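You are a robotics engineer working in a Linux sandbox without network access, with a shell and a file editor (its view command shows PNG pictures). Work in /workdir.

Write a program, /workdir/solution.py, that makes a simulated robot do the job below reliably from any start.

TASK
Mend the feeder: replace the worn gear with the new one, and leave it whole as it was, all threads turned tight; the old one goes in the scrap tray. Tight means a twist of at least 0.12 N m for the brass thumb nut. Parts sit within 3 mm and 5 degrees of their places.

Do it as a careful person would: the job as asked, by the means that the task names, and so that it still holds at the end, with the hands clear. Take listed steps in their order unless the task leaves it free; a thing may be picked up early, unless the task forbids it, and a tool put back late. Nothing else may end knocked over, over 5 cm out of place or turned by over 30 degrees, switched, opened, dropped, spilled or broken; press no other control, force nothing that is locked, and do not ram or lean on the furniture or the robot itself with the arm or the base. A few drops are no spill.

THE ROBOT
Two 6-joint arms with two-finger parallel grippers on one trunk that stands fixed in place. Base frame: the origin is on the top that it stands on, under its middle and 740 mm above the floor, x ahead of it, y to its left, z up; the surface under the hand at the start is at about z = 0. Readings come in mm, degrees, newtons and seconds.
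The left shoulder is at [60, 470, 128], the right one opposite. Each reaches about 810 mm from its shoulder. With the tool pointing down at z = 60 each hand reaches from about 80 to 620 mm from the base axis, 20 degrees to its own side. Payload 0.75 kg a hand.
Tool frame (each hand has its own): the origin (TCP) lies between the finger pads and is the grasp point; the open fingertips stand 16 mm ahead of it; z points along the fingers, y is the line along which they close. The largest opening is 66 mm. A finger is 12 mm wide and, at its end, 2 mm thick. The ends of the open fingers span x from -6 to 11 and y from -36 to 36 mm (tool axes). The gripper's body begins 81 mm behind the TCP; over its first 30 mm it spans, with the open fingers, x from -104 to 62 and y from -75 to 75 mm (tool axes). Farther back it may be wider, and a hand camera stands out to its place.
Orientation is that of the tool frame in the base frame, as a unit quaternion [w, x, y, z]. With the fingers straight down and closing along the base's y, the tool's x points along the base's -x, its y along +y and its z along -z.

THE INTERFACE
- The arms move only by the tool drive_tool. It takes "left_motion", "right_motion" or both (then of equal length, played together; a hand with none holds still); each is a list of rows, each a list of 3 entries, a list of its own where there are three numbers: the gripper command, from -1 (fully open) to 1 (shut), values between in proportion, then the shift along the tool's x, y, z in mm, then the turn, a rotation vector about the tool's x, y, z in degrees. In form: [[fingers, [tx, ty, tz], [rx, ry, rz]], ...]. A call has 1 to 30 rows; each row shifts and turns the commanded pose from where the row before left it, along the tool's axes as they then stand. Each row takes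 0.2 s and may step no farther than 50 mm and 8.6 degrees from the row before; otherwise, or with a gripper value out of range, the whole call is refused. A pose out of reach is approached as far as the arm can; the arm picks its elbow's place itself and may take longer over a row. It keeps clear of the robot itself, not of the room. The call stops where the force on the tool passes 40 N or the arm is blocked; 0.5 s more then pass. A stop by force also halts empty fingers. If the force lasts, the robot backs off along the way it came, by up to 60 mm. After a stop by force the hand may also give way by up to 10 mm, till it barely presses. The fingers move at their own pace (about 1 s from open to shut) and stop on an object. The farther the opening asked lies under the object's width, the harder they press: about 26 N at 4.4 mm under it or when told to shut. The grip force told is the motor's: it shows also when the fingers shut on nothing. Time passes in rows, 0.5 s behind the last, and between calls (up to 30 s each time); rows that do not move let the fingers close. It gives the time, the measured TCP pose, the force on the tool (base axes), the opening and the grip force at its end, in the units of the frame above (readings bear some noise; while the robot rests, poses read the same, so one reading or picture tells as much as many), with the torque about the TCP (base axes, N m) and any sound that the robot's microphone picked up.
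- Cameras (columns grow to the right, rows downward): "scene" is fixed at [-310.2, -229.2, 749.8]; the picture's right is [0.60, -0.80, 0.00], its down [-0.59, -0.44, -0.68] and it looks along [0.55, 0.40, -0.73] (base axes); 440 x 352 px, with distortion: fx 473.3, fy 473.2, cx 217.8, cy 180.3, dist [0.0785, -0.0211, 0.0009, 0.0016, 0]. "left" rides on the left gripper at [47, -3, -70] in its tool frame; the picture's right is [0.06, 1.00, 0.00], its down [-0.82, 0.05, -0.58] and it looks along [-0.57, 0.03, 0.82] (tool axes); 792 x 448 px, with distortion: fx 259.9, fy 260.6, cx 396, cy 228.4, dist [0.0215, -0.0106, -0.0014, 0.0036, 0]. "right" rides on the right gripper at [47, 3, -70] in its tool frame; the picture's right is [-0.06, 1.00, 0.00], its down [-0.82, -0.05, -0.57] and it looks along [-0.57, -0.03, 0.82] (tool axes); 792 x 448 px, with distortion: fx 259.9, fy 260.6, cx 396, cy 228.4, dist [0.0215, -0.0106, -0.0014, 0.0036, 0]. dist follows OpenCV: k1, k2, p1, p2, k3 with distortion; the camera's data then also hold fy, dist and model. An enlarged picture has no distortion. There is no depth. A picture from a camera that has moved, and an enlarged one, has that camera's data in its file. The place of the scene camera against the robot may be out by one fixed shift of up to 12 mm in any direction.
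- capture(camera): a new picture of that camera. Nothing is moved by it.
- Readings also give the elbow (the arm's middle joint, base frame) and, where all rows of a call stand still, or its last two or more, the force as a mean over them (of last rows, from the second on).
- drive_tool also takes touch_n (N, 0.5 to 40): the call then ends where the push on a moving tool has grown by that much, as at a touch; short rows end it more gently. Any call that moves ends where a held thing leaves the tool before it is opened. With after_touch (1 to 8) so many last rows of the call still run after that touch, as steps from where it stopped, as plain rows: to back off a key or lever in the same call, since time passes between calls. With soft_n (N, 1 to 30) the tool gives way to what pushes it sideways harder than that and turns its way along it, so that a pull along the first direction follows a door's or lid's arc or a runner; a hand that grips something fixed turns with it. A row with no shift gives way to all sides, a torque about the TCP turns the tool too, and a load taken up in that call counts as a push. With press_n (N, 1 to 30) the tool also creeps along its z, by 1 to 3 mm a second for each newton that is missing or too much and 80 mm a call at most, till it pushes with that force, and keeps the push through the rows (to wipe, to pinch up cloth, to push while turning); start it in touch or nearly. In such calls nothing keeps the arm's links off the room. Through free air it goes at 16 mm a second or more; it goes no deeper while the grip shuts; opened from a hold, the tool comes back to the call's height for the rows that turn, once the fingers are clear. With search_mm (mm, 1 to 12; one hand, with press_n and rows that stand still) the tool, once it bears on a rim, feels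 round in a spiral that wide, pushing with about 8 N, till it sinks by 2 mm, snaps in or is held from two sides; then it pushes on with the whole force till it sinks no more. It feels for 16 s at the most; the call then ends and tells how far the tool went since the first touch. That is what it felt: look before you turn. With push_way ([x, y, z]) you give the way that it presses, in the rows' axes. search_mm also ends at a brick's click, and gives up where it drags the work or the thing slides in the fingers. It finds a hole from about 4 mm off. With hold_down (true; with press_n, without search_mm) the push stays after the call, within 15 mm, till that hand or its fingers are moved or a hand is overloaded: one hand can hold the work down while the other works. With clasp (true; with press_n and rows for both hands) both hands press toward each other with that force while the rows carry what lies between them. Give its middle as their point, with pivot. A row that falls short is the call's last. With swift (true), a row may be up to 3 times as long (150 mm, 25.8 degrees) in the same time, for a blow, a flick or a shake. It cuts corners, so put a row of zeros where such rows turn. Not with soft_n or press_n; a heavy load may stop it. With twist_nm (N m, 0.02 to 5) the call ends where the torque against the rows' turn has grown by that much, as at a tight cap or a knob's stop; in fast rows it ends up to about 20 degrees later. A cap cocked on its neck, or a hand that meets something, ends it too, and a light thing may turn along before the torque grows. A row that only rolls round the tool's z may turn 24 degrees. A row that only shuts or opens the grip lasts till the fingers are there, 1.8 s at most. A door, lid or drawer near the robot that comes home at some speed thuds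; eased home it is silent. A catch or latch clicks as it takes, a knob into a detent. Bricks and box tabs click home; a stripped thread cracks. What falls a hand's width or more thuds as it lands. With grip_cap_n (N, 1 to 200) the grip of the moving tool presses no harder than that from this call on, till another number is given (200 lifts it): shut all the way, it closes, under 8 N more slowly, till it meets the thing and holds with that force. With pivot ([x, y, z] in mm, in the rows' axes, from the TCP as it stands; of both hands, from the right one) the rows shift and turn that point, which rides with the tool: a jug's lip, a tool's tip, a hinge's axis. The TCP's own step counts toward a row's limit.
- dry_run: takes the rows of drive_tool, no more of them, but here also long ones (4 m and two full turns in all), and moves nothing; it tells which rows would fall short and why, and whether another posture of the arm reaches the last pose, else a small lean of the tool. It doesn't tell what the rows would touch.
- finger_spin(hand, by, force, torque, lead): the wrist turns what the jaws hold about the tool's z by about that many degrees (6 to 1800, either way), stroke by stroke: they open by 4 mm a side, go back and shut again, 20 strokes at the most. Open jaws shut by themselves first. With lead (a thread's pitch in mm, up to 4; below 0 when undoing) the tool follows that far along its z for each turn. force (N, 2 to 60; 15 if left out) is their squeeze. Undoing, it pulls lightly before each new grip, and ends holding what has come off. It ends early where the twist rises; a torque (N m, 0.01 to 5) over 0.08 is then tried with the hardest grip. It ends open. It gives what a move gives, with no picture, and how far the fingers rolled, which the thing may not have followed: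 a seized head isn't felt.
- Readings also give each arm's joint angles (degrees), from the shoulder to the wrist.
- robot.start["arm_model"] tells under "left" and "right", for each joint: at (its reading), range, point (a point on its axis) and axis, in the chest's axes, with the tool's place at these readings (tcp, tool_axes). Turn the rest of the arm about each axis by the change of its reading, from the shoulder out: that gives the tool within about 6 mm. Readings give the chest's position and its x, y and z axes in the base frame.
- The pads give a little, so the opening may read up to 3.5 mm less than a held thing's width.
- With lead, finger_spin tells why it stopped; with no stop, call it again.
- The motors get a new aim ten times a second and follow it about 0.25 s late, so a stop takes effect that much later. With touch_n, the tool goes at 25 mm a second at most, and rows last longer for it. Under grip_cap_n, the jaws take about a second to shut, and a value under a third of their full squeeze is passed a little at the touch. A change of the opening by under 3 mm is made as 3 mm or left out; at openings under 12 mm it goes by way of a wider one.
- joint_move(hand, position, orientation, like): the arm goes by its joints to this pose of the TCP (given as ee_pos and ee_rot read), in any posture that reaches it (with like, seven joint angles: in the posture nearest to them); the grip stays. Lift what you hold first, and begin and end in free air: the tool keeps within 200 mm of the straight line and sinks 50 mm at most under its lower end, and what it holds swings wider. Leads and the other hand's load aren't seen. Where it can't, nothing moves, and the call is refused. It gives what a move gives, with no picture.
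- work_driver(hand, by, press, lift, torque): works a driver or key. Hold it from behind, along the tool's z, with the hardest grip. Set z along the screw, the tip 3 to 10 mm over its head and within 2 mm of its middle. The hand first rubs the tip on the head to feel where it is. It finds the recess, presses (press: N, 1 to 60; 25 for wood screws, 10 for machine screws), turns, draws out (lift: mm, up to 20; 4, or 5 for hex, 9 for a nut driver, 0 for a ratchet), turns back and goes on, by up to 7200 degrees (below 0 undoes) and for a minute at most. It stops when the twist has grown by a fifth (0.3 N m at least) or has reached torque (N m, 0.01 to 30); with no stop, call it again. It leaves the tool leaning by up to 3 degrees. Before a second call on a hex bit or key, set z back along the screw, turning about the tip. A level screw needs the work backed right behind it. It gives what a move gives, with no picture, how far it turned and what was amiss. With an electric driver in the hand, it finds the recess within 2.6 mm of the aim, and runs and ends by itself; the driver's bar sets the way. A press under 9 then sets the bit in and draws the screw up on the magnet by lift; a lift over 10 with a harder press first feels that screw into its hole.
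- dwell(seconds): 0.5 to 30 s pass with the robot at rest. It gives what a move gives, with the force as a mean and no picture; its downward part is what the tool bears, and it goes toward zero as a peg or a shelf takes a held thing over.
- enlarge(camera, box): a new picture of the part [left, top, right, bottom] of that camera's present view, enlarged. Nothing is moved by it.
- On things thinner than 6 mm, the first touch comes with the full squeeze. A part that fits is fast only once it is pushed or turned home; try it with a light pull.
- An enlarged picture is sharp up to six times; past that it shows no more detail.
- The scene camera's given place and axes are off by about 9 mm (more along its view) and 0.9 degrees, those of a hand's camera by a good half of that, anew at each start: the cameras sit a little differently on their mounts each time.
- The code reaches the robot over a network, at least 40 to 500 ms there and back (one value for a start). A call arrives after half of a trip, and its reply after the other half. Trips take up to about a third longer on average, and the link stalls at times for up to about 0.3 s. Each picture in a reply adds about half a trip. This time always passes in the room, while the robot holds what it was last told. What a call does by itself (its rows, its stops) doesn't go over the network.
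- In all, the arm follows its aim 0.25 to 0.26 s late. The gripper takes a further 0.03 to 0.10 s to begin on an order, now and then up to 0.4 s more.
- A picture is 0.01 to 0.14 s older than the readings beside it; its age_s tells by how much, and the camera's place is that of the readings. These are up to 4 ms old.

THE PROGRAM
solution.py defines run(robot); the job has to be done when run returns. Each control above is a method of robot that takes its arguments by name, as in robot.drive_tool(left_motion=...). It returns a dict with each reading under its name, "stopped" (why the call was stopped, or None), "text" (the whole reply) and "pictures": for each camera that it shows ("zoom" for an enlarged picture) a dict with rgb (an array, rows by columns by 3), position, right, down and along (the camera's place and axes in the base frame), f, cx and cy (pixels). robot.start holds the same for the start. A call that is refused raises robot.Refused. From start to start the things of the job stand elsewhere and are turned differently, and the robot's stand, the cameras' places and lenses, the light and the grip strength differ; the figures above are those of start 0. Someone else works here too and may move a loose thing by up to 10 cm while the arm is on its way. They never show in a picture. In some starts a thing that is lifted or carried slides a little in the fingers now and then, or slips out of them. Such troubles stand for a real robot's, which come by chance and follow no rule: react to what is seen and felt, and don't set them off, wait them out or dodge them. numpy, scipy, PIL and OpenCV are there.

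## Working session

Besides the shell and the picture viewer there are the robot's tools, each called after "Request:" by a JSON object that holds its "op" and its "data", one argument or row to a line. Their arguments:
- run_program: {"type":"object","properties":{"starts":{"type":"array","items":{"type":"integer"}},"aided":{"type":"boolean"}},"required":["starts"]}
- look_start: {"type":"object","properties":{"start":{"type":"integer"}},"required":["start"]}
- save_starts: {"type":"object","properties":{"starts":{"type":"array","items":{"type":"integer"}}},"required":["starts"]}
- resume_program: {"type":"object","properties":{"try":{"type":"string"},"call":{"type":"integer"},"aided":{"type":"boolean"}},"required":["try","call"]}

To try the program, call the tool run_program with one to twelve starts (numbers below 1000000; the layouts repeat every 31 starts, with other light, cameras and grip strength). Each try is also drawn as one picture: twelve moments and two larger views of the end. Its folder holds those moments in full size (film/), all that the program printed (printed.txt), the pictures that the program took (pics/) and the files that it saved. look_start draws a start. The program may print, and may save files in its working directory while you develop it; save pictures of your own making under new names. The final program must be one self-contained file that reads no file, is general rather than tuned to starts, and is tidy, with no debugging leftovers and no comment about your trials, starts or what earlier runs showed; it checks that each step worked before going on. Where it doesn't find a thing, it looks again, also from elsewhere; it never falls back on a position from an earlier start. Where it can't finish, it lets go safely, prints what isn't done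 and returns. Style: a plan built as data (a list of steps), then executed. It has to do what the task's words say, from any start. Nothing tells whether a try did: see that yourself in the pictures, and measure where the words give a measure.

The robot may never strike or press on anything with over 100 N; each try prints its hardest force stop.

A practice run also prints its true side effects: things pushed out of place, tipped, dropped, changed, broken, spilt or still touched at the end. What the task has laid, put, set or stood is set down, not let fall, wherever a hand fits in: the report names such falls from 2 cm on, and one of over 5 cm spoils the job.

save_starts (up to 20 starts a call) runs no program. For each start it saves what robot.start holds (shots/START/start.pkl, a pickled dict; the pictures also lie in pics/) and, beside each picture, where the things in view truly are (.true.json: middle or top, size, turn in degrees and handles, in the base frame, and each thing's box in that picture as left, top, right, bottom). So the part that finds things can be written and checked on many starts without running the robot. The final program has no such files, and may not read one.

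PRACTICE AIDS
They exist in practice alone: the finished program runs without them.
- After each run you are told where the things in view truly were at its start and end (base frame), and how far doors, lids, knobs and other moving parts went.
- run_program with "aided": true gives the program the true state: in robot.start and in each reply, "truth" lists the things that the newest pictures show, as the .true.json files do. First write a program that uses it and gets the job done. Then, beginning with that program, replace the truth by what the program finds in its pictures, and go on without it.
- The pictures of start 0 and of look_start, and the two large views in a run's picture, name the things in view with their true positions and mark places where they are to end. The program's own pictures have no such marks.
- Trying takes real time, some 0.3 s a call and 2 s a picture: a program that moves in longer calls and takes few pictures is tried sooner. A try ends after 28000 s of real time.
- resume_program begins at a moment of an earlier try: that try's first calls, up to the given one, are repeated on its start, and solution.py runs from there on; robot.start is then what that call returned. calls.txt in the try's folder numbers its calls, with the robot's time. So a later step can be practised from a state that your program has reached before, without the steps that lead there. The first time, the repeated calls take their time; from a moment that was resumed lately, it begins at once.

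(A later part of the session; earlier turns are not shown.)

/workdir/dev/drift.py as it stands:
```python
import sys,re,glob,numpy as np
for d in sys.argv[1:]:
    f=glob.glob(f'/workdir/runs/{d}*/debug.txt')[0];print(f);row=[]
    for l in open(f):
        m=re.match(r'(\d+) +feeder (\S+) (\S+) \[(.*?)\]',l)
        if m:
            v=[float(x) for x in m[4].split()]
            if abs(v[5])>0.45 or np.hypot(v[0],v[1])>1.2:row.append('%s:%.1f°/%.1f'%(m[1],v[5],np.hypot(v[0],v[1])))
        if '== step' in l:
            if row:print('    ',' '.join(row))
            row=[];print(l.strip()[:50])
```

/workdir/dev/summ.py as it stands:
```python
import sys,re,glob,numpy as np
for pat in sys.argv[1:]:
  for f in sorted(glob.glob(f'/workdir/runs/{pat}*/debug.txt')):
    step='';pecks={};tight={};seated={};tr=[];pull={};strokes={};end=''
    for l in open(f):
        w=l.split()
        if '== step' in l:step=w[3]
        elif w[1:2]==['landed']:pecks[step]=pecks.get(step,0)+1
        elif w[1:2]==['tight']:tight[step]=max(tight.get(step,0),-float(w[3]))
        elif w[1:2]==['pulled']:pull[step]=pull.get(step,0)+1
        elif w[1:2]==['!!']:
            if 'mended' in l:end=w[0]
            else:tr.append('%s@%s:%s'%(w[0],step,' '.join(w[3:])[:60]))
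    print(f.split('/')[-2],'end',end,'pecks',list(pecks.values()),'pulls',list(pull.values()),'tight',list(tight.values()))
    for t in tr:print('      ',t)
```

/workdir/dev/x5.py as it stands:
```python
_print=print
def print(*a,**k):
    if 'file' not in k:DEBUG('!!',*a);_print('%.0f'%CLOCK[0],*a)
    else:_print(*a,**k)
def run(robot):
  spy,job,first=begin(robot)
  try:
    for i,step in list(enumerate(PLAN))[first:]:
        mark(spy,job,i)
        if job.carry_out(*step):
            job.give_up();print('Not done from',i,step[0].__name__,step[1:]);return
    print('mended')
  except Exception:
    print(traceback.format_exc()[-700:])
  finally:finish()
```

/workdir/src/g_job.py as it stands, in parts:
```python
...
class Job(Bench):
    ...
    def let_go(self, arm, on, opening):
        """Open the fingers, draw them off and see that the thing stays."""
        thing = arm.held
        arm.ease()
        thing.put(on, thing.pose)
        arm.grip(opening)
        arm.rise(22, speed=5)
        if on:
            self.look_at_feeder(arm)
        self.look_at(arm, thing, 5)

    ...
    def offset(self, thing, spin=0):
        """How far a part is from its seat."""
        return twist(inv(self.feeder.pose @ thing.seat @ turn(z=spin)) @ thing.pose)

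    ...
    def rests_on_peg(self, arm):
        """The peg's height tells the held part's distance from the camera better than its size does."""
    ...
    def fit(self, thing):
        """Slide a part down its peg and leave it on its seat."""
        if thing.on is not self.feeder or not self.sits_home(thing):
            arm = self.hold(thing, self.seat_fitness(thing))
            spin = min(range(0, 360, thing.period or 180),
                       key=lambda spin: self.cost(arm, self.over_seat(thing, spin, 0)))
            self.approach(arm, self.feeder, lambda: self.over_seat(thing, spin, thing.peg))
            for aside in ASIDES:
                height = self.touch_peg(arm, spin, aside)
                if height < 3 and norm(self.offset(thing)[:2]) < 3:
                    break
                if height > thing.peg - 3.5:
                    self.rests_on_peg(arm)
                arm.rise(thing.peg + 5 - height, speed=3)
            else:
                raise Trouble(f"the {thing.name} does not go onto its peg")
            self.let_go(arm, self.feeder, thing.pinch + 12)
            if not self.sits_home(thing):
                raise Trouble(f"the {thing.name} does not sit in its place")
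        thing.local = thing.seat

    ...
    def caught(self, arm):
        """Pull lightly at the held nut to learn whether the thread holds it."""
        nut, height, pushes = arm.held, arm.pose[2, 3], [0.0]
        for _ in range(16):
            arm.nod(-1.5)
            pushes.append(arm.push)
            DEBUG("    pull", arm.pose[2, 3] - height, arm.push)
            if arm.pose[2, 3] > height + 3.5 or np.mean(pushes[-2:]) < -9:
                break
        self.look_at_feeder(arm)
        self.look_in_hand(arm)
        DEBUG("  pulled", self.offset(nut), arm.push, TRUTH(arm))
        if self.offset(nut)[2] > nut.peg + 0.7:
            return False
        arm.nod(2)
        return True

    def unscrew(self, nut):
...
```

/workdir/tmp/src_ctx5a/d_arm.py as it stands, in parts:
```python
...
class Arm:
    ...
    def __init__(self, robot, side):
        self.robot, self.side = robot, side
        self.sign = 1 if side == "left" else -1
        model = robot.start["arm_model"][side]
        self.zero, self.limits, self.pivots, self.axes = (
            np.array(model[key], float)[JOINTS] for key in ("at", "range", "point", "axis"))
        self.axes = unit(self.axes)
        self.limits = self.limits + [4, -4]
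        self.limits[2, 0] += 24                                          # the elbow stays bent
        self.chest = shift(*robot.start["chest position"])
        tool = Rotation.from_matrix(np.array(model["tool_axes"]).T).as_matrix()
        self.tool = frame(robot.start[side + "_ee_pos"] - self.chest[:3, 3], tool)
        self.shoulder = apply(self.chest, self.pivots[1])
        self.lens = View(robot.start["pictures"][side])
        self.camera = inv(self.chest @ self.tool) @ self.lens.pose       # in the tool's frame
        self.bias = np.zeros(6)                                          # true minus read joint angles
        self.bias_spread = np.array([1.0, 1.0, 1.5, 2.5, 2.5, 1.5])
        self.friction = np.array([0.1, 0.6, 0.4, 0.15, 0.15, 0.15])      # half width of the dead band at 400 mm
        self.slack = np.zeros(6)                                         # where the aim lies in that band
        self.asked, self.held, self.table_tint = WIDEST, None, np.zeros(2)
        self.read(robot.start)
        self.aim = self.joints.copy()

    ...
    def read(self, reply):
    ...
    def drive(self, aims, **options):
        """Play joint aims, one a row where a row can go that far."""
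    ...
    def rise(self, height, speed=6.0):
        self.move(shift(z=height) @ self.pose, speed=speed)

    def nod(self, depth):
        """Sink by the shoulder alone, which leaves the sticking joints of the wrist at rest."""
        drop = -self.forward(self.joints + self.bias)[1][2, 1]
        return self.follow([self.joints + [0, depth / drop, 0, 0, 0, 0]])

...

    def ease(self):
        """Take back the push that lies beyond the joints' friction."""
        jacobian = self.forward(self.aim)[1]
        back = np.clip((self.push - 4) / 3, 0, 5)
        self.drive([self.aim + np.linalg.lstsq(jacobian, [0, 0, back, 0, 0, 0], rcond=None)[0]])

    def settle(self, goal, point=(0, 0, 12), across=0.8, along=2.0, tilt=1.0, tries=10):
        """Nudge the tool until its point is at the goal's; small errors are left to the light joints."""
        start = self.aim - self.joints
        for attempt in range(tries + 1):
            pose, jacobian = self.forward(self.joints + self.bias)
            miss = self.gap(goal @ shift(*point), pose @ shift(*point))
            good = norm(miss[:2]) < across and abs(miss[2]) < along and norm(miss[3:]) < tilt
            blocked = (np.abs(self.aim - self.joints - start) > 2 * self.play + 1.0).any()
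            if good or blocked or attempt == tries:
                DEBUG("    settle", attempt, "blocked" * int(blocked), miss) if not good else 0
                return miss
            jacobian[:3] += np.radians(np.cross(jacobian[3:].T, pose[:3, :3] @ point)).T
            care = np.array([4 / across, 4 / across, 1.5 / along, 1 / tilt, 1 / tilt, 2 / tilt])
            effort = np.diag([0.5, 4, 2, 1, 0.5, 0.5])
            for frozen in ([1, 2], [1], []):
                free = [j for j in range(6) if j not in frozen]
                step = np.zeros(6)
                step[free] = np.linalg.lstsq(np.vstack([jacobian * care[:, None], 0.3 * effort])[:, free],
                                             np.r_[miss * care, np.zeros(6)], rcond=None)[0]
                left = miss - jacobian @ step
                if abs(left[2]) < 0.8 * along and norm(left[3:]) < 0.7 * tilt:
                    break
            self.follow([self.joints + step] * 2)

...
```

View /workdir/tmp/m.png

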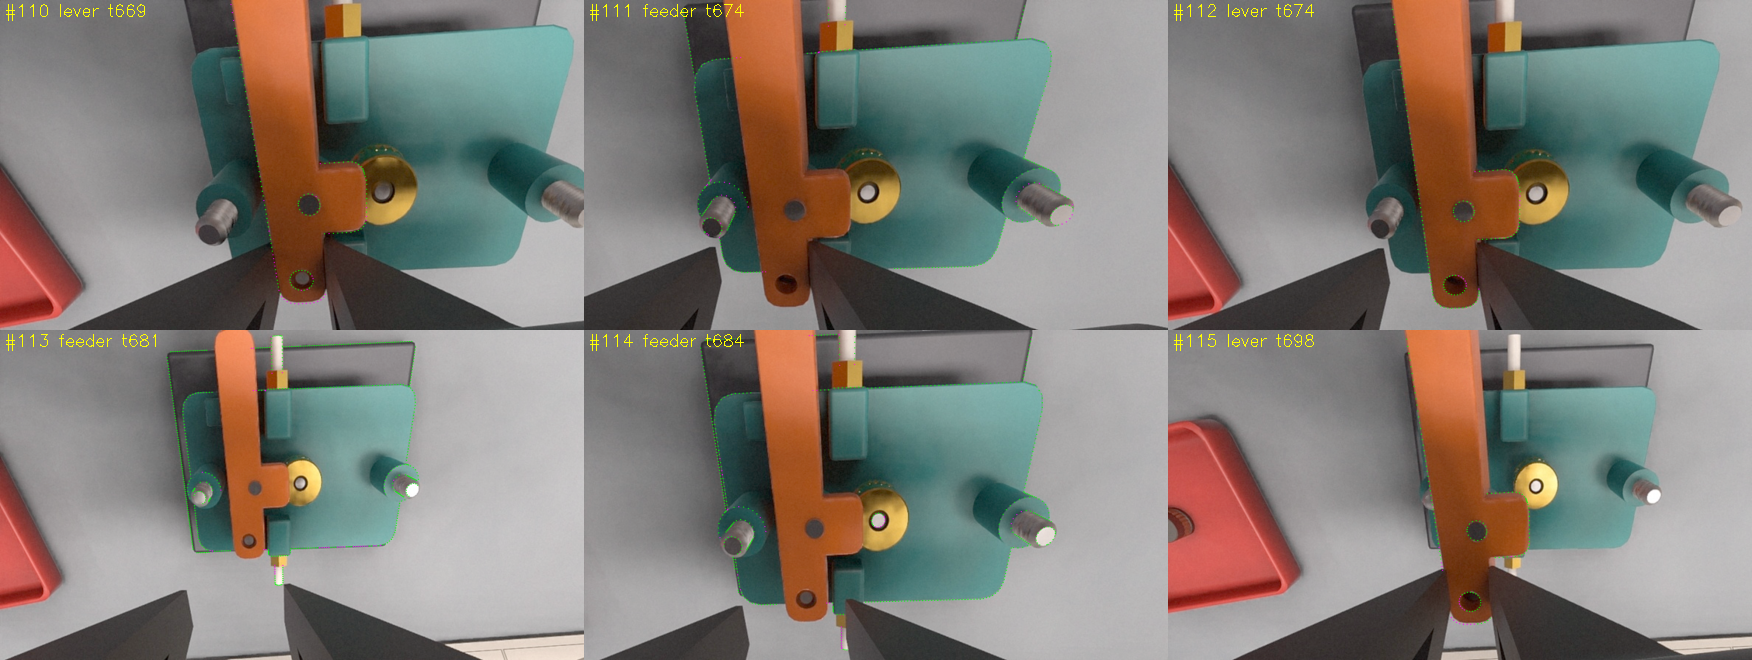

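```bash
cd /workdir && python3 dev/drift.py 030_start47 | cut -c1-250; awk '$1>=860 && $1<=940' runs/030_start47/debug.txt | cut -c1-150; grep -n "" runs/030_start47/trace.txt | awk -F' t' '{split($2,a," "); if (a[1]>=880 && a[1]<=925) print}' | cut -c1-230
```

```text
/workdir/runs/030_start47/debug.txt
1 == step 0 calibrate () call 1
30 == step 1 survey () call 21
     84:0.8°/3.3 94:-4.9°/17.7 105:5.5°/11.8
128 == step 2 unscrew ('first nut',) call 51
     136:-0.1°/2.5 292:0.0°/1.2
298 == step 3 set_aside ('first nut',) call 148
316 == step 4 unscrew ('second nut',) call 161
     323:-0.1°/5.2
430 == step 5 set_aside ('second nut',) call 231
452 == step 6 set_aside ('cover',) call 243
     457:-0.1°/2.7
488 == step 7 set_aside ('lever',) call 268
     493:0.0°/2.2
527 == step 8 scrap ('worn gear',) call 295
     532:-0.1°/2.0
565 == step 9 fit ('new gear',) call 323
     595:-5.8°/11.7
623 == step 10 fit ('lever',) call 371
     649:5.4°/13.2 654:0.0°/1.3
718 == step 11 fit ('cover',) call 460
     736:0.1°/3.1
769 == step 12 start_nut ('first nut',) call 505
     846:-5.6°/14.4
878 == step 13 screw_down ('first nut',) call 574
     906:-1.0°/0.9 917:-0.7°/0.7 964:-2.4°/2.3 981:-1.5°/1.6 1008:-2.6°/2.8
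1010 == step 14 start_nut ('second nut',) call 655
     1043:5.4°/14.1 1049:0.1°/1.3 1090:-0.5°/1.0
1099 == step 15 screw_down ('second nut',) call 71
     1116:-1.8°/2.4 1129:-1.1°/0.9 1163:-0.6°/1.0 1184:-1.1°/1.2 1209:-0.7°/1.1
1211 == step 16 withdraw () call 780
860     lower [102.7  -84.07 121.38] 1.60
861     lower [102.8  -83.57 116.73] -4.60
862     lower [102.8  -83.47 116.73] 11.40
862   feeder 0.00 0.91 [-0.04 -0.09  0.18 -0.03 -0.08  0.02] at [125.37 -56.6    0.18] #149
862   in hand first nut 0.89 [ 0.    0.01 -0.1  -0.12  0.71  0.  ] #150
862   landed [-0.15  0.21  5.59  0.22  0.23 -0.01] 11.40 
869     pull 0.34 -3.70
870     pull 0.14 -7.00
871     pull 0.24 -11.80
871   feeder 0.00 0.89 [ 0.08 -0.55 -0.    0.11  0.22 -0.08] at [125.25 -56.15  -0.  ] #151
871   in hand first nut 0.87 [ 0.07  0.12 -0.46 -0.44 -0.76  0.01] #152
871   pulled [  0.09   0.52   5.24  -0.36   1.45 -59.03] -11.80 
878 == step 13 screw_down ('first nut',) call 574
878   feeder 0.00 0.92 [ 0.04  0.1   0.16 -0.16 -0.32 -0.21] at [124.19 -56.69   0.17] #153
878   first nut 5 0.94 [ 0.17 -0.04  0.03  0.2   0.08 -1.12] at [102.94 -82.93  90.87] #154
878   nut at [ 0.17 -0.04  4.84  0.2   0.08 -0.  ] reckoned 4.81 
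888   grip [-0.65 -0.24 -0.39 -0.66 -0.06 -0.02] 23.20
891   stroke 219.63 0.00 -0.20 4.20
895   feeder 0.00 0.93 [ 0.01 -0.48 -0.28  0.01  0.14 -0.32] at [125.34 -55.94  -0.27] #155
895   first nut 5 0.91 [ 0.09 -0.08 -0.06  0.31 -0.29  5.08] at [102.08 -82.7   90.12] #156
895   nut at [ 0.09 -0.08  4.13  0.32 -0.28  0.  ] reckoned 4.20 
899   grip [-0.31  0.61  0.15 -0.01  0.13 -0.06] 23.50
902   stroke 219.63 -0.08 -0.40 3.59
906   feeder 0.00 0.88 [ 0.48 -0.78  0.21  0.03 -0.04 -0.98] at [124.16 -56.01   0.21] #157
906   first nut 5 0.95 [ 0.11 -0.01  0.02  0.15  0.   -3.17] at [100.73 -82.03  89.6 ] #158
906   nut at [ 0.11 -0.01  3.6   0.15 -0.   -0.  ] reckoned 3.59 
909   grip [ 0.18  0.3  -1.06 -0.09 -0.15  0.17] 23.20
913   stroke 219.24 0.00 0.70 2.98
917   feeder 0.00 0.90 [ 0.56 -0.43 -0.11  0.04 -0.06 -0.69] at [123.41 -55.98  -0.11] #159
917   first nut 5 0.92 [ 0.11  0.02 -0.17  0.36 -0.19  3.78] at [ 99.76 -81.51  88.81] #160
917   nut at [ 0.11  0.02  2.8   0.37 -0.18  0.  ] reckoned 2.98 
926   grip [-0.19  0.48  0.28 -0.16  0.11 -0.05] 23.20
930   stroke 219.69 -0.01 0.30 2.37
934   feeder 0.00 0.87 [ 0.15  0.03  0.03  0.04  0.03 -0.23] at [123.33 -55.73   0.03] #161
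934   first nut 5 0.95 [ 0.11  0.02 -0.05  0.26 -0.03 -4.15] at [ 99.34 -81.46  88.31] #162
934   nut at [ 0.11  0.02  2.32  0.25 -0.03  0.  ] reckoned 2.37 
940   grip [-0.15  0.28 -1.36 -0.19 -0.38  0.19] 23.20
426:576 t880.5 l n2 g0.11 [-0.8, -0.5, -13.2, -0.0, 1.7, -4.6] p[111.3, -90.2, 108.0] q[85.7, 48.0, 37.5, -2.5, 94.2, 150.1] F[1.4, -24.1, 2.9] T[0.31, -0.04, -0.02] w29.0/0 
427:577 t881.7 l n2 g0.11 [-0.6, -1.0, -0.9, 0.2, 0.3, 0.2] p[111.6, -89.9, 109.6] q[85.6, 47.1, 38.9, -2.5, 93.2, 150.1] F[2.0, -23.0, 3.2] T[0.28, 0.05, 0.03] w29.0/0 
428:578 t882.9 l n2 g0.11 [-0.2, -0.9, -1.3, 0.3, 0.5, 0.2] p[112.2, -90.2, 111.2] q[85.5, 46.7, 39.5, -2.5, 92.6, 150.0] F[1.8, -22.9, 2.2] T[0.26, 0.12, 0.04] w29.0/0 
429:579 t884.0 l n2 g0.11 [-0.1, -0.2, -0.0, 0.1, 0.2, 0.2] p[112.3, -90.3, 111.5] q[85.5, 46.6, 39.5, -2.5, 92.6, 149.6] F[1.0, -11.6, -0.1] T[0.14, 0.01, 0.04] w29.0/0 
430:580 t885.2 l n2 g0.11 [-0.4, -0.1, 1.8, 0.0, -0.0, -0.3] p[113.4, -89.8, 108.6] q[85.5, 46.5, 40.3, -2.5, 91.9, 149.7] F[0.2, -5.8, -2.3] T[-0.07, 0.05, -0.03] w29.0/0 
431:581 t886.4 l n2 g0.11 [0.8, 0.6, -2.4, 0.1, 0.1, -0.0] p[113.1, -89.8, 110.0] q[85.5, 46.5, 40.1, -2.5, 92.2, 149.8] F[0.2, -1.0, -4.6] T[-0.24, -0.02, -0.03] w29.0/0 
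432:582 t887.5 l n1 g1.00 [0.0, 0.0, 0.0, 0.0, 0.0, 0.0] p[112.5, -89.6, 111.0] q[85.5, 46.5, 39.9, -2.5, 92.4, 149.8] F[-0.8, 1.5, -1.8] T[-0.17, -0.06, 0.02] w23.2/33 
433:583 t890.7 l n10 g1.00 [0.0, 0.0, 0.0, 0.0, 0.0, 220.0] p[110.8, -90.3, 110.5] q[85.7, 46.1, 40.7, -2.4, 91.6, -69.8] F[-0.2, -6.4, -0.2] T[-0.3, -0.17, -0.01] w23.2/33 
434:584 t891.9 l n1 g0.11 [0.0, 0.0, 0.0, 0.0, 0.0, 0.0] p[112.7, -90.1, 112.0] q[85.4, 46.0, 40.7, -2.4, 91.6, -70.1] F[1.3, -14.3, -0.8] T[0.0, -0.02, 0.07] w29.3/0 
435:585 t894.8 l n10 g0.11 [0.0, 0.0, 0.0, 0.0, 0.0, -219.9] p[113.4, -90.2, 113.6] q[85.4, 45.8, 40.6, -2.4, 91.7, 149.6] F[1.2, -21.6, 2.4] T[0.22, 0.08, 0.02] w29.3/0 
436:587 t896.9 l n2 g0.11 [-0.5, 1.7, 7.3, 0.0, -0.5, -0.1] p[114.1, -88.9, 110.4] q[85.4, 45.8, 41.3, -2.7, 91.3, 150.1] F[-1.2, 6.6, -4.1] T[-0.31, 0.04, 0.02] w29.3/0 
437:588 t898.1 l n2 g0.11 [2.0, 2.4, 1.6, -0.2, 0.3, 0.5] p[112.0, -90.3, 108.6] q[85.7, 45.8, 41.7, -2.7, 90.7, 150.0] F[1.2, -14.2, 1.4] T[0.22, -0.09, 0.03] w29.3/0 
438:589 t899.3 l n1 g1.00 [0.0, 0.0, 0.0, 0.0, 0.0, 0.0] p[111.4, -90.5, 108.3] q[85.7, 45.6, 42.1, -2.6, 90.3, 149.9] F[1.2, -10.9, 0.5] T[0.32, 0.05, 0.03] w23.5/33 
439:590 t902.0 l n10 g1.00 [0.0, 0.0, 0.0, 0.0, 0.0, 220.0] p[110.4, -89.5, 107.3] q[85.7, 45.5, 42.3, -2.6, 90.4, -69.7] F[-0.4, 2.0, -0.4] T[0.18, -0.02, 0.09] w23.5/33 
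440:591 t903.2 l n1 g0.11 [0.0, 0.0, 0.0, 0.0, 0.0, 0.0] p[110.7, -89.7, 107.9] q[85.7, 45.5, 42.2, -2.6, 90.4, -70.2] F[-0.7, 5.3, -3.2] T[-0.12, -0.05, 0.0] w29.3/0 
441:592 t906.0 l n10 g0.11 [0.0, 0.0, 0.0, 0.0, 0.0, -220.1] p[109.8, -90.6, 110.4] q[85.7, 45.5, 41.9, -2.3, 90.5, 149.5] F[0.1, -7.8, 1.1] T[0.08, 0.01, 0.0] w29.3/0 
442:594 t908.0 l n2 g0.11 [-2.2, 0.7, 2.6, -0.1, -0.7, -0.5] p[110.2, -89.4, 109.4] q[85.7, 45.5, 42.1, -2.4, 90.6, 149.9] F[0.3, -4.8, 0.3] T[-0.17, 0.07, -0.04] w29.3/0 
443:595 t909.2 l n1 g1.00 [0.0, 0.0, 0.0, 0.0, 0.0, 0.0] p[110.1, -89.3, 109.3] q[85.8, 45.5, 42.1, -2.6, 90.6, 150.2] F[0.5, -15.2, 3.7] T[0.29, 0.21, -0.04] w23.2/33 
444:596 t913.2 l n10 g1.00 [0.0, 0.0, 0.0, 0.0, 0.0, 220.0] p[109.1, -89.3, 108.9] q[85.9, 45.4, 42.3, -2.6, 90.6, -69.0] F[0.5, -0.7, 0.7] T[-0.09, 0.13, -0.01] w23.2/33 
445:597 t914.4 l n1 g0.11 [0.0, 0.0, 0.0, 0.0, 0.0, 0.0] p[109.8, -88.5, 107.9] q[85.9, 45.4, 42.5, -2.8, 90.6, -69.4] F[1.5, -13.5, 2.3] T[0.11, 0.05, 0.02] w29.3/0 
446:598 t917.3 l n10 g0.11 [0.0, 0.0, 0.0, 0.0, 0.0, -219.6] p[110.5, -88.2, 108.9] q[85.8, 45.4, 42.4, -2.7, 90.7, 149.7] F[-0.9, 3.6, -2.6] T[-0.16, 0.08, -0.01] w29.3/0 
447:600 t919.5 l n2 g0.11 [0.9, 1.5, 2.7, -0.2, 0.1, -0.4] p[110.4, -88.6, 109.0] q[85.8, 45.4, 42.4, -2.6, 90.6, 150.1] F[0.9, -7.7, 3.2] T[0.26, -0.07, -0.03] w29.3/0 
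448:601 t920.8 l n2 g0.11 [0.7, 0.9, 1.3, -0.0, 0.1, 0.1] p[110.5, -89.4, 108.8] q[85.8, 45.4, 42.4, -2.6, 90.4, 150.3] F[1.1, -4.1, 3.7] T[0.28, -0.04, 0.0] w29.3/0 
449:602 t921.9 l n2 g0.11 [-1.2, 2.0, -0.0, -0.4, -0.5, 0.4] p[109.2, -86.8, 105.0] q[85.8, 45.4, 43.1, -2.3, 90.4, 150.1] F[0.0, 3.6, -1.7] T[-0.26, -0.1, 0.01] w29.3/0 
450:603 t923.1 l n2 g0.11 [2.8, -2.1, -2.6, 0.8, 0.7, -0.0] p[109.1, -88.3, 105.0] q[85.8, 45.4, 43.1, -2.4, 90.0, 150.1] F[0.2, 2.3, -1.4] T[0.25, 0.01, -0.02] w29.3/0 
451:604 t924.3 l n2 g0.11 [0.1, -0.4, -2.6, 0.2, -0.0, 0.0] p[109.5, -89.3, 107.4] q[85.9, 45.4, 42.7, -2.7, 90.2, 150.2] F[-0.6, 8.2, -3.8] T[-0.26, 0.06, -0.04] w29.3/0 
```

```bash
cd /workdir && python3 - <<'EOF'
p='src/d_arm.py';s=open(p).read()
old=s[s.index('    def ease(self):'):s.index('    def settle(self')]
new='''    def ease(self):
        """Take back the load that the joints have taken up since the tool was last settled in free air."""
        self.drive([self.joints + self.sag] * 2)
        self.slack = np.zeros(6)

'''
s=s.replace(old,new)
s=s.replace('''            if good or blocked or attempt == tries:
''','''            if good or blocked or attempt == tries:
                self.sag = self.sag if blocked else self.aim - self.joints - self.slack
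''')
s=s.replace('''        self.asked, self.held, self.table_tint''','''        self.sag = np.zeros(6)                                           # aim minus reading in the band's middle
        self.asked, self.held, self.table_tint''')
open(p,'w').write(s)
p='src/g_job.py';s=open(p).read()
s=s.replace('''                    self.rests_on_peg(arm)
                arm.rise(thing.peg + 5 - height, speed=3)''','''                    self.rests_on_peg(arm)
                arm.ease()
                arm.rise(thing.peg + 4 - height, speed=3)''')
s=s.replace('''                self.rests_on_peg(arm)
                arm.rise(5, speed=3)''','''                self.rests_on_peg(arm)
                arm.ease()
                arm.rise(4, speed=3)''')
s=s.replace('''        if self.offset(nut)[2] > nut.peg + 0.7:
            return False
        arm.nod(2)
        return True
''','''        arm.ease()
        return self.offset(nut)[2] < nut.peg + 0.7
''')
open(p,'w').write(s)
EOF
python3 dev/build.py dev/xh.py dev/x5.py; rm -rf runs/030_start{38,41,44,45,89}; rm -rf runs/0[01]*/pics runs/02*/pics; du -sh runs
```

```text
1.2G	runs
```

Request:
{"op": "run_program", "data": {
  "starts": [38,41,44,45,52,53,55,56,57,89]
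}}

```text
start 38: the program ran to its end; ended at 1039 s after 766 calls; force stops 0; side effects: none; picture: runs/031_start38/film.png
truly, at the start (base frame, mm): filament feeder middle [144.0, -11.0, 46.0], turned 106.0 degrees; new gear middle [132.0, -181.0, 16.0], turned 99.0 degrees; idler lever middle [149.0, 5.0, 68.0], turned 106.0 degrees; feeder cover middle [144.0, -11.0, 89.0], turned 106.0 degrees; brass thumb nut middle [154.0, -45.0, 93.0], turned 106.0 degrees; brass thumb nut middle [135.0, 22.0, 93.0], turned 106.0 degrees; scrap tray top [43.0, 197.0, 4.0], turned 65.0 degrees; spares board middle [95.0, -223.0, 8.0], turned 110.0 degrees; scrap tray middle [43.0, 197.0, 11.0], turned 65.0 degrees
truly, at the end (base frame, mm): filament feeder middle [146.0, -8.0, 46.0], turned 100.0 degrees; idler lever middle [152.0, 8.0, 68.0], turned 99.0 degrees; feeder cover middle [146.0, -8.0, 89.0], turned 99.0 degrees; brass thumb nut middle [152.0, -42.0, 93.0], turned -157.0 degrees; brass thumb nut middle [140.0, 27.0, 93.0], turned 128.0 degrees; worn gear middle [41.0, 199.0, 11.0], turned 5.0 degrees; scrap tray top [38.0, 196.0, 4.0], turned 66.0 degrees; spares board middle [95.0, -223.0, 8.0], turned 110.0 degrees; scrap tray middle [38.0, 196.0, 11.0], turned 66.0 degrees
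497 Trouble: the worn gear is not to be seen.
1038 mended

start 41: the program ran to its end; ended at 852 s after 648 calls; force stops 0; side effects: none; picture: runs/031_start41/film.png
truly, at the start (base frame, mm): filament feeder middle [217.0, 39.0, 46.0], turned -107.0 degrees; new gear middle [153.0, 242.0, 16.0], turned 98.0 degrees; idler lever middle [204.0, 27.0, 68.0], turned -107.0 degrees; feeder cover middle [217.0, 39.0, 89.0], turned -107.0 degrees; brass thumb nut middle [227.0, 72.0, 93.0], turned -107.0 degrees; brass thumb nut middle [206.0, 5.0, 93.0], turned -107.0 degrees; worn gear middle [217.0, 39.0, 65.0], turned -107.0 degrees; scrap tray top [123.0, -131.0, 4.0], turned -83.0 degrees; feeder leaflet middle [422.0, 171.0, 133.0], turned -82.0 degrees; scrap tray middle [123.0, -131.0, 11.0], turned -83.0 degrees; spares board middle [92.0, 232.0, 8.0], turned -78.0 degrees
truly, at the end (base frame, mm): filament feeder middle [208.0, 44.0, 46.0], turned -111.0 degrees; new gear middle [208.0, 44.0, 65.0], turned 136.0 degrees; idler lever middle [195.0, 34.0, 68.0], turned -112.0 degrees; feeder cover middle [209.0, 45.0, 89.0], turned -111.0 degrees; brass thumb nut middle [221.0, 77.0, 93.0], turned -7.0 degrees; brass thumb nut middle [196.0, 12.0, 93.0], turned -12.0 degrees; worn gear middle [122.0, -134.0, 11.0], turned -173.0 degrees; scrap tray top [123.0, -131.0, 4.0], turned -83.0 degrees; spares board middle [92.0, 232.0, 8.0], turned -78.0 degrees; feeder leaflet middle [422.0, 171.0, 133.0], turned -82.0 degrees; scrap tray middle [123.0, -131.0, 11.0], turned -83.0 degrees
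852 mended

start 44: the program ran to its end; ended at 1103 s after 888 calls; force stops 0; side effects: none; picture: runs/031_start44/film.png
truly, at the start (base frame, mm): filament feeder middle [130.0, -53.0, 46.0], turned -13.0 degrees; new gear middle [195.0, 209.0, 16.0], turned 23.0 degrees; idler lever middle [143.0, -66.0, 68.0], turned -13.0 degrees; feeder cover middle [130.0, -53.0, 89.0], turned -13.0 degrees; brass thumb nut middle [96.0, -46.0, 93.0], turned -13.0 degrees; brass thumb nut middle [164.0, -61.0, 93.0], turned -13.0 degrees; scrap tray top [157.0, -241.0, 4.0], turned -105.0 degrees; scrap tray middle [157.0, -241.0, 11.0], turned -105.0 degrees
truly, at the end (base frame, mm): filament feeder middle [127.0, -60.0, 46.0], turned -16.0 degrees; idler lever middle [138.0, -73.0, 68.0], turned -17.0 degrees; feeder cover middle [127.0, -59.0, 89.0], turned -16.0 degrees; brass thumb nut middle [93.0, -50.0, 93.0], turned 130.0 degrees; brass thumb nut middle [161.0, -69.0, 93.0], turned 66.0 degrees; worn gear middle [153.0, -242.0, 11.0], turned -14.0 degrees; scrap tray top [157.0, -241.0, 4.0], turned -105.0 degrees; scrap tray middle [157.0, -241.0, 11.0], turned -105.0 degrees; spares board middle [122.0, 227.0, 8.0], turned -61.0 degrees
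468 Trouble: the lever slipped out of the fingers.
1103 mended

start 45: the program ran to its end; ended at 1151 s after 735 calls; force stops 0; side effects: none; picture: runs/031_start45/film.png
truly, at the start (base frame, mm): filament feeder middle [229.0, 40.0, 46.0], turned -75.0 degrees; new gear middle [92.0, 264.0, 16.0], turned -122.0 degrees; idler lever middle [224.0, 23.0, 68.0], turned -75.0 degrees; feeder cover middle [229.0, 40.0, 89.0], turned -75.0 degrees; brass thumb nut middle [220.0, 74.0, 93.0], turned -75.0 degrees; brass thumb nut middle [238.0, 6.0, 93.0], turned -75.0 degrees; scrap tray top [143.0, -154.0, 4.0], turned -51.0 degrees; feeder leaflet middle [412.0, 64.0, 133.0], turned -92.0 degrees; spares board middle [166.0, 222.0, 8.0], turned -69.0 degrees; scrap tray middle [143.0, -154.0, 11.0], turned -51.0 degrees
truly, at the end (base frame, mm): filament feeder middle [224.0, 44.0, 46.0], turned -79.0 degrees; idler lever middle [217.0, 28.0, 68.0], turned -80.0 degrees; feeder cover middle [224.0, 44.0, 89.0], turned -79.0 degrees; brass thumb nut middle [217.0, 79.0, 93.0], turned 24.0 degrees; brass thumb nut middle [230.0, 10.0, 93.0], turned 20.0 degrees; worn gear middle [142.0, -157.0, 11.0], turned -21.0 degrees; scrap tray top [143.0, -154.0, 4.0], turned -51.0 degrees; spares board middle [166.0, 222.0, 8.0], turned -69.0 degrees; scrap tray middle [143.0, -154.0, 11.0], turned -51.0 degrees
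1150 mended

start 52: the program ran to its end; ended at 960 s after 699 calls; force stops 0; side effects: none; picture: runs/031_start52/film.png
truly, at the start (base frame, mm): filament feeder middle [184.0, 25.0, 46.0], turned -127.0 degrees; new gear middle [154.0, 332.0, 7.0], turned 107.0 degrees; idler lever middle [167.0, 19.0, 68.0], turned -127.0 degrees; feeder cover middle [184.0, 25.0, 89.0], turned -127.0 degrees; brass thumb nut middle [205.0, 53.0, 93.0], turned -127.0 degrees; brass thumb nut middle [163.0, -3.0, 93.0], turned -127.0 degrees; worn gear middle [184.0, 25.0, 65.0], turned -127.0 degrees; scrap tray top [195.0, -128.0, 4.0], turned -95.0 degrees; feeder leaflet middle [397.0, -32.0, 133.0], turned -94.0 degrees; scrap tray middle [195.0, -128.0, 11.0], turned -95.0 degrees; spares board middle [109.0, 203.0, 8.0], turned -80.0 degrees
truly, at the end (base frame, mm): filament feeder middle [179.0, 23.0, 46.0], turned -116.0 degrees; idler lever middle [165.0, 14.0, 68.0], turned -117.0 degrees; feeder cover middle [180.0, 23.0, 89.0], turned -116.0 degrees; brass thumb nut middle [195.0, 55.0, 93.0], turned -50.0 degrees; brass thumb nut middle [164.0, -8.0, 93.0], turned -38.0 degrees; worn gear middle [195.0, -130.0, 11.0], turned 91.0 degrees; scrap tray top [195.0, -128.0, 4.0], turned -95.0 degrees; spares board middle [109.0, 203.0, 8.0], turned -80.0 degrees; scrap tray middle [195.0, -128.0, 11.0], turned -95.0 degrees
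960 mended

start 53: the program ran to its end; ended at 1375 s after 998 calls; force stops 0; side effects: none; picture: runs/031_start53/film.png
truly, at the start (base frame, mm): filament feeder middle [117.0, 7.0, 46.0], turned 97.0 degrees; new gear middle [41.0, -201.0, 16.0], turned 173.0 degrees; idler lever middle [124.0, 23.0, 68.0], turned 97.0 degrees; feeder cover middle [117.0, 7.0, 89.0], turned 97.0 degrees; brass thumb nut middle [122.0, -28.0, 93.0], turned 97.0 degrees; brass thumb nut middle [113.0, 42.0, 93.0], turned 97.0 degrees; worn gear middle [117.0, 7.0, 65.0], turned 97.0 degrees; spares board middle [38.0, -235.0, 8.0], turned 56.0 degrees; scrap tray middle [11.0, 152.0, 11.0], turned 65.0 degrees
truly, at the end (base frame, mm): filament feeder middle [118.0, 4.0, 46.0], turned 95.0 degrees; new gear middle [118.0, 4.0, 65.0], turned 90.0 degrees; idler lever middle [125.0, 19.0, 68.0], turned 95.0 degrees; feeder cover middle [118.0, 3.0, 89.0], turned 95.0 degrees; brass thumb nut middle [121.0, -31.0, 93.0], turned -11.0 degrees; brass thumb nut middle [115.0, 39.0, 93.0], turned 149.0 degrees; worn gear middle [13.0, 155.0, 11.0], turned 65.0 degrees; scrap tray top [11.0, 152.0, 4.0], turned 65.0 degrees; spares board middle [38.0, -235.0, 8.0], turned 56.0 degrees; scrap tray middle [11.0, 152.0, 11.0], turned 65.0 degrees
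152 Trouble: the scrap tray cannot be found.
1375 mended

start 55: the program ran to its end; ended at 1473 s after 943 calls; force stops 0; side effects: none; picture: runs/031_start55/film.png
truly, at the start (base frame, mm): filament feeder middle [130.0, -21.0, 46.0], turned 51.0 degrees; new gear middle [46.0, -248.0, 16.0], turned 102.0 degrees; idler lever middle [146.0, -15.0, 68.0], turned 51.0 degrees; feeder cover middle [130.0, -21.0, 89.0], turned 51.0 degrees; brass thumb nut middle [108.0, -48.0, 93.0], turned 51.0 degrees; brass thumb nut middle [152.0, 7.0, 93.0], turned 51.0 degrees; worn gear middle [130.0, -21.0, 65.0], turned 51.0 degrees; scrap tray top [-1.0, 200.0, 4.0], turned 77.0 degrees; spares board middle [95.0, -219.0, 8.0], turned 101.0 degrees; scrap tray middle [-1.0, 200.0, 11.0], turned 77.0 degrees
truly, at the end (base frame, mm): filament feeder middle [127.0, -19.0, 46.0], turned 58.0 degrees; new gear middle [127.0, -19.0, 65.0], turned -19.0 degrees; idler lever middle [142.0, -11.0, 68.0], turned 59.0 degrees; feeder cover middle [126.0, -19.0, 89.0], turned 58.0 degrees; brass thumb nut middle [108.0, -49.0, 93.0], turned 101.0 degrees; brass thumb nut middle [145.0, 11.0, 93.0], turned -113.0 degrees; worn gear middle [0.0, 205.0, 11.0], turned 68.0 degrees; scrap tray top [-1.0, 200.0, 4.0], turned 77.0 degrees; spares board middle [95.0, -219.0, 8.0], turned 101.0 degrees; scrap tray middle [-1.0, 200.0, 11.0], turned 77.0 degrees
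776 Trouble: the worn gear is not to be seen.
1473 mended

start 56: the program ran to its end; ended at 1031 s after 815 calls; force stops 0; side effects: none; picture: runs/031_start56/film.png
truly, at the start (base frame, mm): filament feeder middle [143.0, -53.0, 46.0], turned 114.0 degrees; new gear middle [119.0, -238.0, 16.0], turned -80.0 degrees; idler lever middle [145.0, -36.0, 68.0], turned 114.0 degrees; feeder cover middle [143.0, -53.0, 89.0], turned 114.0 degrees; brass thumb nut middle [157.0, -85.0, 93.0], turned 114.0 degrees; brass thumb nut middle [129.0, -21.0, 93.0], turned 114.0 degrees; scrap tray top [63.0, 140.0, 4.0], turned 105.0 degrees; scrap tray middle [63.0, 140.0, 11.0], turned 105.0 degrees; spares board middle [84.0, -231.0, 8.0], turned 74.0 degrees
truly, at the end (base frame, mm): filament feeder middle [136.0, -57.0, 46.0], turned 115.0 degrees; idler lever middle [137.0, -40.0, 68.0], turned 115.0 degrees; feeder cover middle [135.0, -57.0, 89.0], turned 115.0 degrees; brass thumb nut middle [150.0, -89.0, 93.0], turned -149.0 degrees; brass thumb nut middle [121.0, -25.0, 93.0], turned 176.0 degrees; worn gear middle [64.0, 140.0, 11.0], turned 165.0 degrees; scrap tray top [63.0, 139.0, 4.0], turned 105.0 degrees; spares board middle [84.0, -231.0, 8.0], turned 74.0 degrees; scrap tray middle [63.0, 139.0, 11.0], turned 105.0 degrees
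1031 mended

start 57: the program ran to its end; ended at 1742 s after 1148 calls; force stops 0; side effects: none; picture: runs/031_start57/film.png
truly, at the start (base frame, mm): filament feeder middle [139.0, 38.0, 46.0], turned 114.0 degrees; new gear middle [10.0, -208.0, 16.0], turned 49.0 degrees; idler lever middle [141.0, 55.0, 68.0], turned 114.0 degrees; feeder cover middle [139.0, 38.0, 89.0], turned 114.0 degrees; brass thumb nut middle [153.0, 6.0, 93.0], turned 114.0 degrees; brass thumb nut middle [125.0, 70.0, 93.0], turned 114.0 degrees; scrap tray top [2.0, 200.0, 4.0], turned 66.0 degrees; spares board middle [7.0, -156.0, 8.0], turned 100.0 degrees; scrap tray middle [2.0, 200.0, 11.0], turned 66.0 degrees
truly, at the end (base frame, mm): filament feeder middle [139.0, 38.0, 46.0], turned 114.0 degrees; idler lever middle [141.0, 55.0, 68.0], turned 114.0 degrees; feeder cover middle [139.0, 37.0, 89.0], turned 114.0 degrees; brass thumb nut middle [167.0, 194.0, 7.0], turned -84.0 degrees; brass thumb nut middle [208.0, 28.0, 12.0], turned -95.0 degrees; worn gear middle [0.0, 203.0, 11.0], turned 36.0 degrees; scrap tray top [2.0, 200.0, 4.0], turned 66.0 degrees; scrap tray middle [2.0, 200.0, 11.0], turned 66.0 degrees; spares board middle [7.0, -156.0, 8.0], turned 100.0 degrees
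289 Trouble: the first nut does not sit well in the fingers.
290 Trouble: the first nut slipped out of the fingers.
411 Trouble: the first nut cannot be found.
529 Trouble: the first nut cannot be found.
1166 Trouble: the lever does not go onto its peg.
1259 Trouble: the first nut is not to be seen.
1390 Trouble: the first nut cannot be found.
1503 Trouble: the first nut cannot be found.
1623 Trouble: the first nut cannot be found.
1734 Trouble: the first nut cannot be found.
1742 Not done from 12 start_nut ('first nut',)

start 89: the program ran to its end; ended at 1044 s after 793 calls; force stops 0; side effects: none; picture: runs/031_start89/film.png
truly, at the start (base frame, mm): filament feeder middle [226.0, 68.0, 46.0], turned -71.0 degrees; new gear middle [155.0, 321.0, 16.0], turned 159.0 degrees; idler lever middle [223.0, 51.0, 68.0], turned -71.0 degrees; feeder cover middle [226.0, 68.0, 89.0], turned -71.0 degrees; brass thumb nut middle [215.0, 101.0, 93.0], turned -71.0 degrees; brass thumb nut middle [238.0, 35.0, 93.0], turned -71.0 degrees; worn gear middle [226.0, 68.0, 65.0], turned -71.0 degrees; scrap tray top [123.0, -139.0, 4.0], turned -116.0 degrees; feeder leaflet middle [424.0, 96.0, 133.0], turned -93.0 degrees; spares board middle [155.0, 288.0, 8.0], turned -125.0 degrees; scrap tray middle [123.0, -139.0, 11.0], turned -116.0 degrees
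truly, at the end (base frame, mm): filament feeder middle [218.0, 75.0, 46.0], turned -80.0 degrees; idler lever middle [211.0, 59.0, 68.0], turned -82.0 degrees; feeder cover middle [218.0, 75.0, 89.0], turned -81.0 degrees; brass thumb nut middle [212.0, 109.0, 93.0], turned 83.0 degrees; brass thumb nut middle [224.0, 40.0, 93.0], turned -59.0 degrees; worn gear middle [125.0, -137.0, 11.0], turned 28.0 degrees; scrap tray top [123.0, -137.0, 4.0], turned -116.0 degrees; spares board middle [155.0, 288.0, 8.0], turned -125.0 degrees; scrap tray middle [123.0, -137.0, 11.0], turned -116.0 degrees; feeder leaflet middle [424.0, 96.0, 133.0], turned -93.0 degrees
1044 mended
```

```bash
cd /workdir; cp -r src tmp/src_ctx5b; python3 dev/summ.py 031; awk '$1>=270 && $1<=300' runs/031_start57/debug.txt | grep -v "settle" | cut -c1-170;  awk '$1>=300 && $1<=640' runs/031_start57/debug.txt | grep -v "settle\|overview" | cut -c1-150 | head -70
```

```text
031_start38 end 1038 pecks [1, 1, 1, 1, 1] pulls [1, 1, 1, 1] tight [0.24, 0.27]
       497@8:the worn gear is not to be seen.
031_start41 end 852 pecks [1, 1, 1, 1, 1] pulls [1, 1, 1, 1] tight [0.3, 0.3]
031_start44 end 1103 pecks [1, 1, 1, 1, 1] pulls [1, 1, 1, 1] tight [0.28, 0.29]
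       468@7:the lever slipped out of the fingers.
031_start45 end 1150 pecks [1, 3, 1, 1, 1] pulls [1, 1, 1, 1] tight [0.31, 0.29]
031_start52 end 960 pecks [1, 1, 1, 1, 1] pulls [1, 1, 1, 1] tight [0.28, 0.22]
031_start53 end 1375 pecks [1, 1, 1, 1, 1] pulls [1, 1, 1, 1] tight [0.29, 0.31]
       152@1:the scrap tray cannot be found.
031_start55 end 1473 pecks [1, 1, 2, 1, 1] pulls [1, 1, 1, 1] tight [0.23, 0.25]
       776@8:the worn gear is not to be seen.
031_start56 end 1031 pecks [1, 1, 1, 1, 1] pulls [1, 1, 1, 1] tight [0.27, 0.33]
031_start57 end  pecks [2, 11, 1] pulls [1, 1] tight []
       289@2:the first nut does not sit well in the fingers.
       290@2:the first nut slipped out of the fingers.
       411@2:the first nut cannot be found.
       529@2:the first nut cannot be found.
       1166@10:the lever does not go onto its peg.
       1259@12:the first nut is not to be seen.
       1390@12:the first nut cannot be found.
       1503@12:the first nut cannot be found.
       1623@12:the first nut cannot be found.
       1734@12:the first nut cannot be found.
       1742@12:done from 12 start_nut ('first nut',)
031_start89 end 1044 pecks [3, 1, 1, 1, 1] pulls [1, 1, 1, 1] tight [0.29, 0.29]
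275   feeder 0.00 0.87 [-0.04 -0.31 -0.06 -0.03  0.02  0.13] at [137.86  41.39  -0.06] #50
275   first nut 5 0.91 [ 0.24 -0.23  0.12 -0.49 -0.33 -7.  ] at [123.17  73.56  91.39] #51
275   nut at [ 0.24 -0.23  5.39 -0.51 -0.3  -0.  ] reckoned 5.28 
277   grip [-0.03  0.29  1.33  0.02  0.15 -0.46] 23.10
280     pull 0.00 -0.70
281     pull 0.08 0.70
282     pull 0.18 -1.60
282     pull 1.27 -3.70
283     pull 1.66 -5.10
284     pull 5.00 -2.10
284   feeder 0.00 0.97 [ 2.12 -0.69 -0.44 -0.29 -0.82 -0.38] at [137.45  43.66  -0.44] #52
284   in hand first nut 0.88 [-0.55  0.04 -0.37 -0.13  0.12  0.  ] #53
284   pulled [ -1.69   0.42  10.86  -0.21   1.79 -45.85] -2.10 
289   in hand first nut 0.13 [  4.08  -4.2    3.72   0.02 -10.32   0.02] #54
289 !! Trouble: the first nut does not sit well in the fingers.
290     TEXT stopped in row 1 (left hand): the held thing left the tool; the commanded pose is now the measured one
290     STOPPED stopped in row 1 (left hand): the held thing left the tool; the commanded pose is now the measured one [123.64  69.92 143.91]
290 !! Trouble: the first nut slipped out of the fingers.
299   feeder 25 0.94 [-2.98  0.82  0.41  0.04  0.93 -0.03] at [138.35  35.81   0.43] #55
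299   first nut 12 0.15 [-1.46 -1.8   0.87 -0.05  0.01 -0.23] at [124.36  71.68  86.81] #56
320   sighting first nut 0.56 [209.32  29.32   1.18] -0.13
334   first nut 40 0.41 [-7.09  5.56 -6.34  0.02 -0.   -0.01] at [202.24  34.9   -2.34] #63
353   sighting first nut 0.67 [197.53  26.07  -0.25] -0.95
366   first nut 40 0.31 [ 5.06  9.25 -2.28  0.04 -0.07 -5.26] at [202.74  35.23   1.72] #70
385   sighting first nut 1.00 [139.74  15.77   1.82] 0.04
385   sighting first nut 0.90 [121.21  59.55   0.05] -0.09
385   sighting first nut 0.56 [  89.93 -375.37    0.09] 0.18
398   first nut 40 0.00 [0. 0. 0. 0. 0. 0.] at [139.74  15.77   4.  ] #77
400   first nut 40 0.00 [ 0. -0.  0.  0.  0.  0.] at [121.21  59.55   4.  ] #78
411   first nut 40 0.20 [ 5.27 -0.69 -3.44 -0.07  0.01  0.21] at [  95.2  -376.05    0.56] #79
411 !! Trouble: the first nut cannot be found.
439   sighting first nut 0.68 [72.42 88.   -0.61] 0.04
439   sighting first nut 0.57 [103.71  37.7    0.23] -0.19
452   first nut 40 0.21 [ 17.06 -19.63  12.53  -0.09   0.08  -5.41] at [89.5  68.39 16.53] #86
455   first nut 40 0.00 [ 5.41  5.83 -5.06  0.    0.    0.  ] at [109.13  43.51  -1.06] #87
476   sighting first nut 0.74 [99.6  37.09 -2.27] 0.12
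490   first nut 40 0.87 [ 6.84 -2.75  0.29  0.01  0.02 -0.01] at [106.45  34.36   4.29] #94
494   first nut 8 0.07 [-3.17  3.27 -3.08 -0.01  0.01 -5.33] at [103.27  37.62   1.21] #95
513   sighting first nut 0.58 [206.88  29.3    0.01] -0.02
513   sighting first nut 0.56 [133.6   19.41   1.4 ] -0.06
526   first nut 40 0.32 [-0.06 -0.04 -2.19 -0.01 -0.02 -0.54] at [206.82  29.26   1.81] #102
529   first nut 40 0.00 [-0.  0.  0.  0.  0.  0.] at [133.6   19.41   4.  ] #103
529 !! Trouble: the first nut cannot be found.
550   sighting first nut 0.67 [72.45 88.11 -0.62] 0.07
550   sighting first nut 0.57 [210.34  30.35   0.51] 0.12
562   first nut 40 0.15 [ 42.11 -20.16  22.23  -0.02  -0.04  -5.09] at [114.58  68.    26.23] #110
566   first nut 40 0.42 [-8.59  4.97 -5.36  0.02  0.   -0.26] at [201.74  35.3   -1.36] #111
586   sighting first nut 0.74 [119.45  -9.14   2.99] -0.07
586   sighting first nut 0.66 [197.68  26.11  -0.68] -0.04
597   first nut 40 0.80 [13.96 19.16 15.05  0.05 -0.1   0.07] at [133.43  10.01  19.05] #118
599   first nut 8 0.45 [-1.27 -2.78 -2.21  0.   -0.   -0.17] at [132.15   7.23  16.84] #119
602 == step 3 set_aside ('first nut',) call 328
603 == step 4 unscrew ('second nut',) call 329
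616   feeder 25 0.98 [ 2.18  1.27  0.53  0.55 -0.55  0.02] at [134.63  41.51   0.61] #120
620   feeder 0 0.95 [-0.07  0.06  0.03 -0.02 -0.15 -0.02] at [138.21  41.73   0.07] #121
622   feeder 0.00 0.91 [-0.2  -0.17  0.07  0.07  0.17 -0.06] at [138.86  40.65   0.1 ] #122
622   second nut 5 0.90 [-0.23  0.11 -0.21 -0.24  0.15  0.1 ] at [153.46   8.8   85.79] #123
622   nut at [-0.23  0.11 -0.21 -0.24  0.15  0.  ] reckoned 0.00 
630   grip [-0.31 -0.51  0.25 -0.35  0.08 -0.02] 23.00
638   feeder 0.00 0.91 [ 0.04  0.29  0.01 -0.01 -0.14  0.48] at [138.82  40.89   0.01] #124
638   second nut 5 0.88 [-0.1   0.15 -0.31 -0.09  0.19  0.08] at [153.53   8.43  86.5 ] #125
638   nut at [-0.1   0.15  0.52 -0.09  0.19  0.  ] reckoned 0.83 
```

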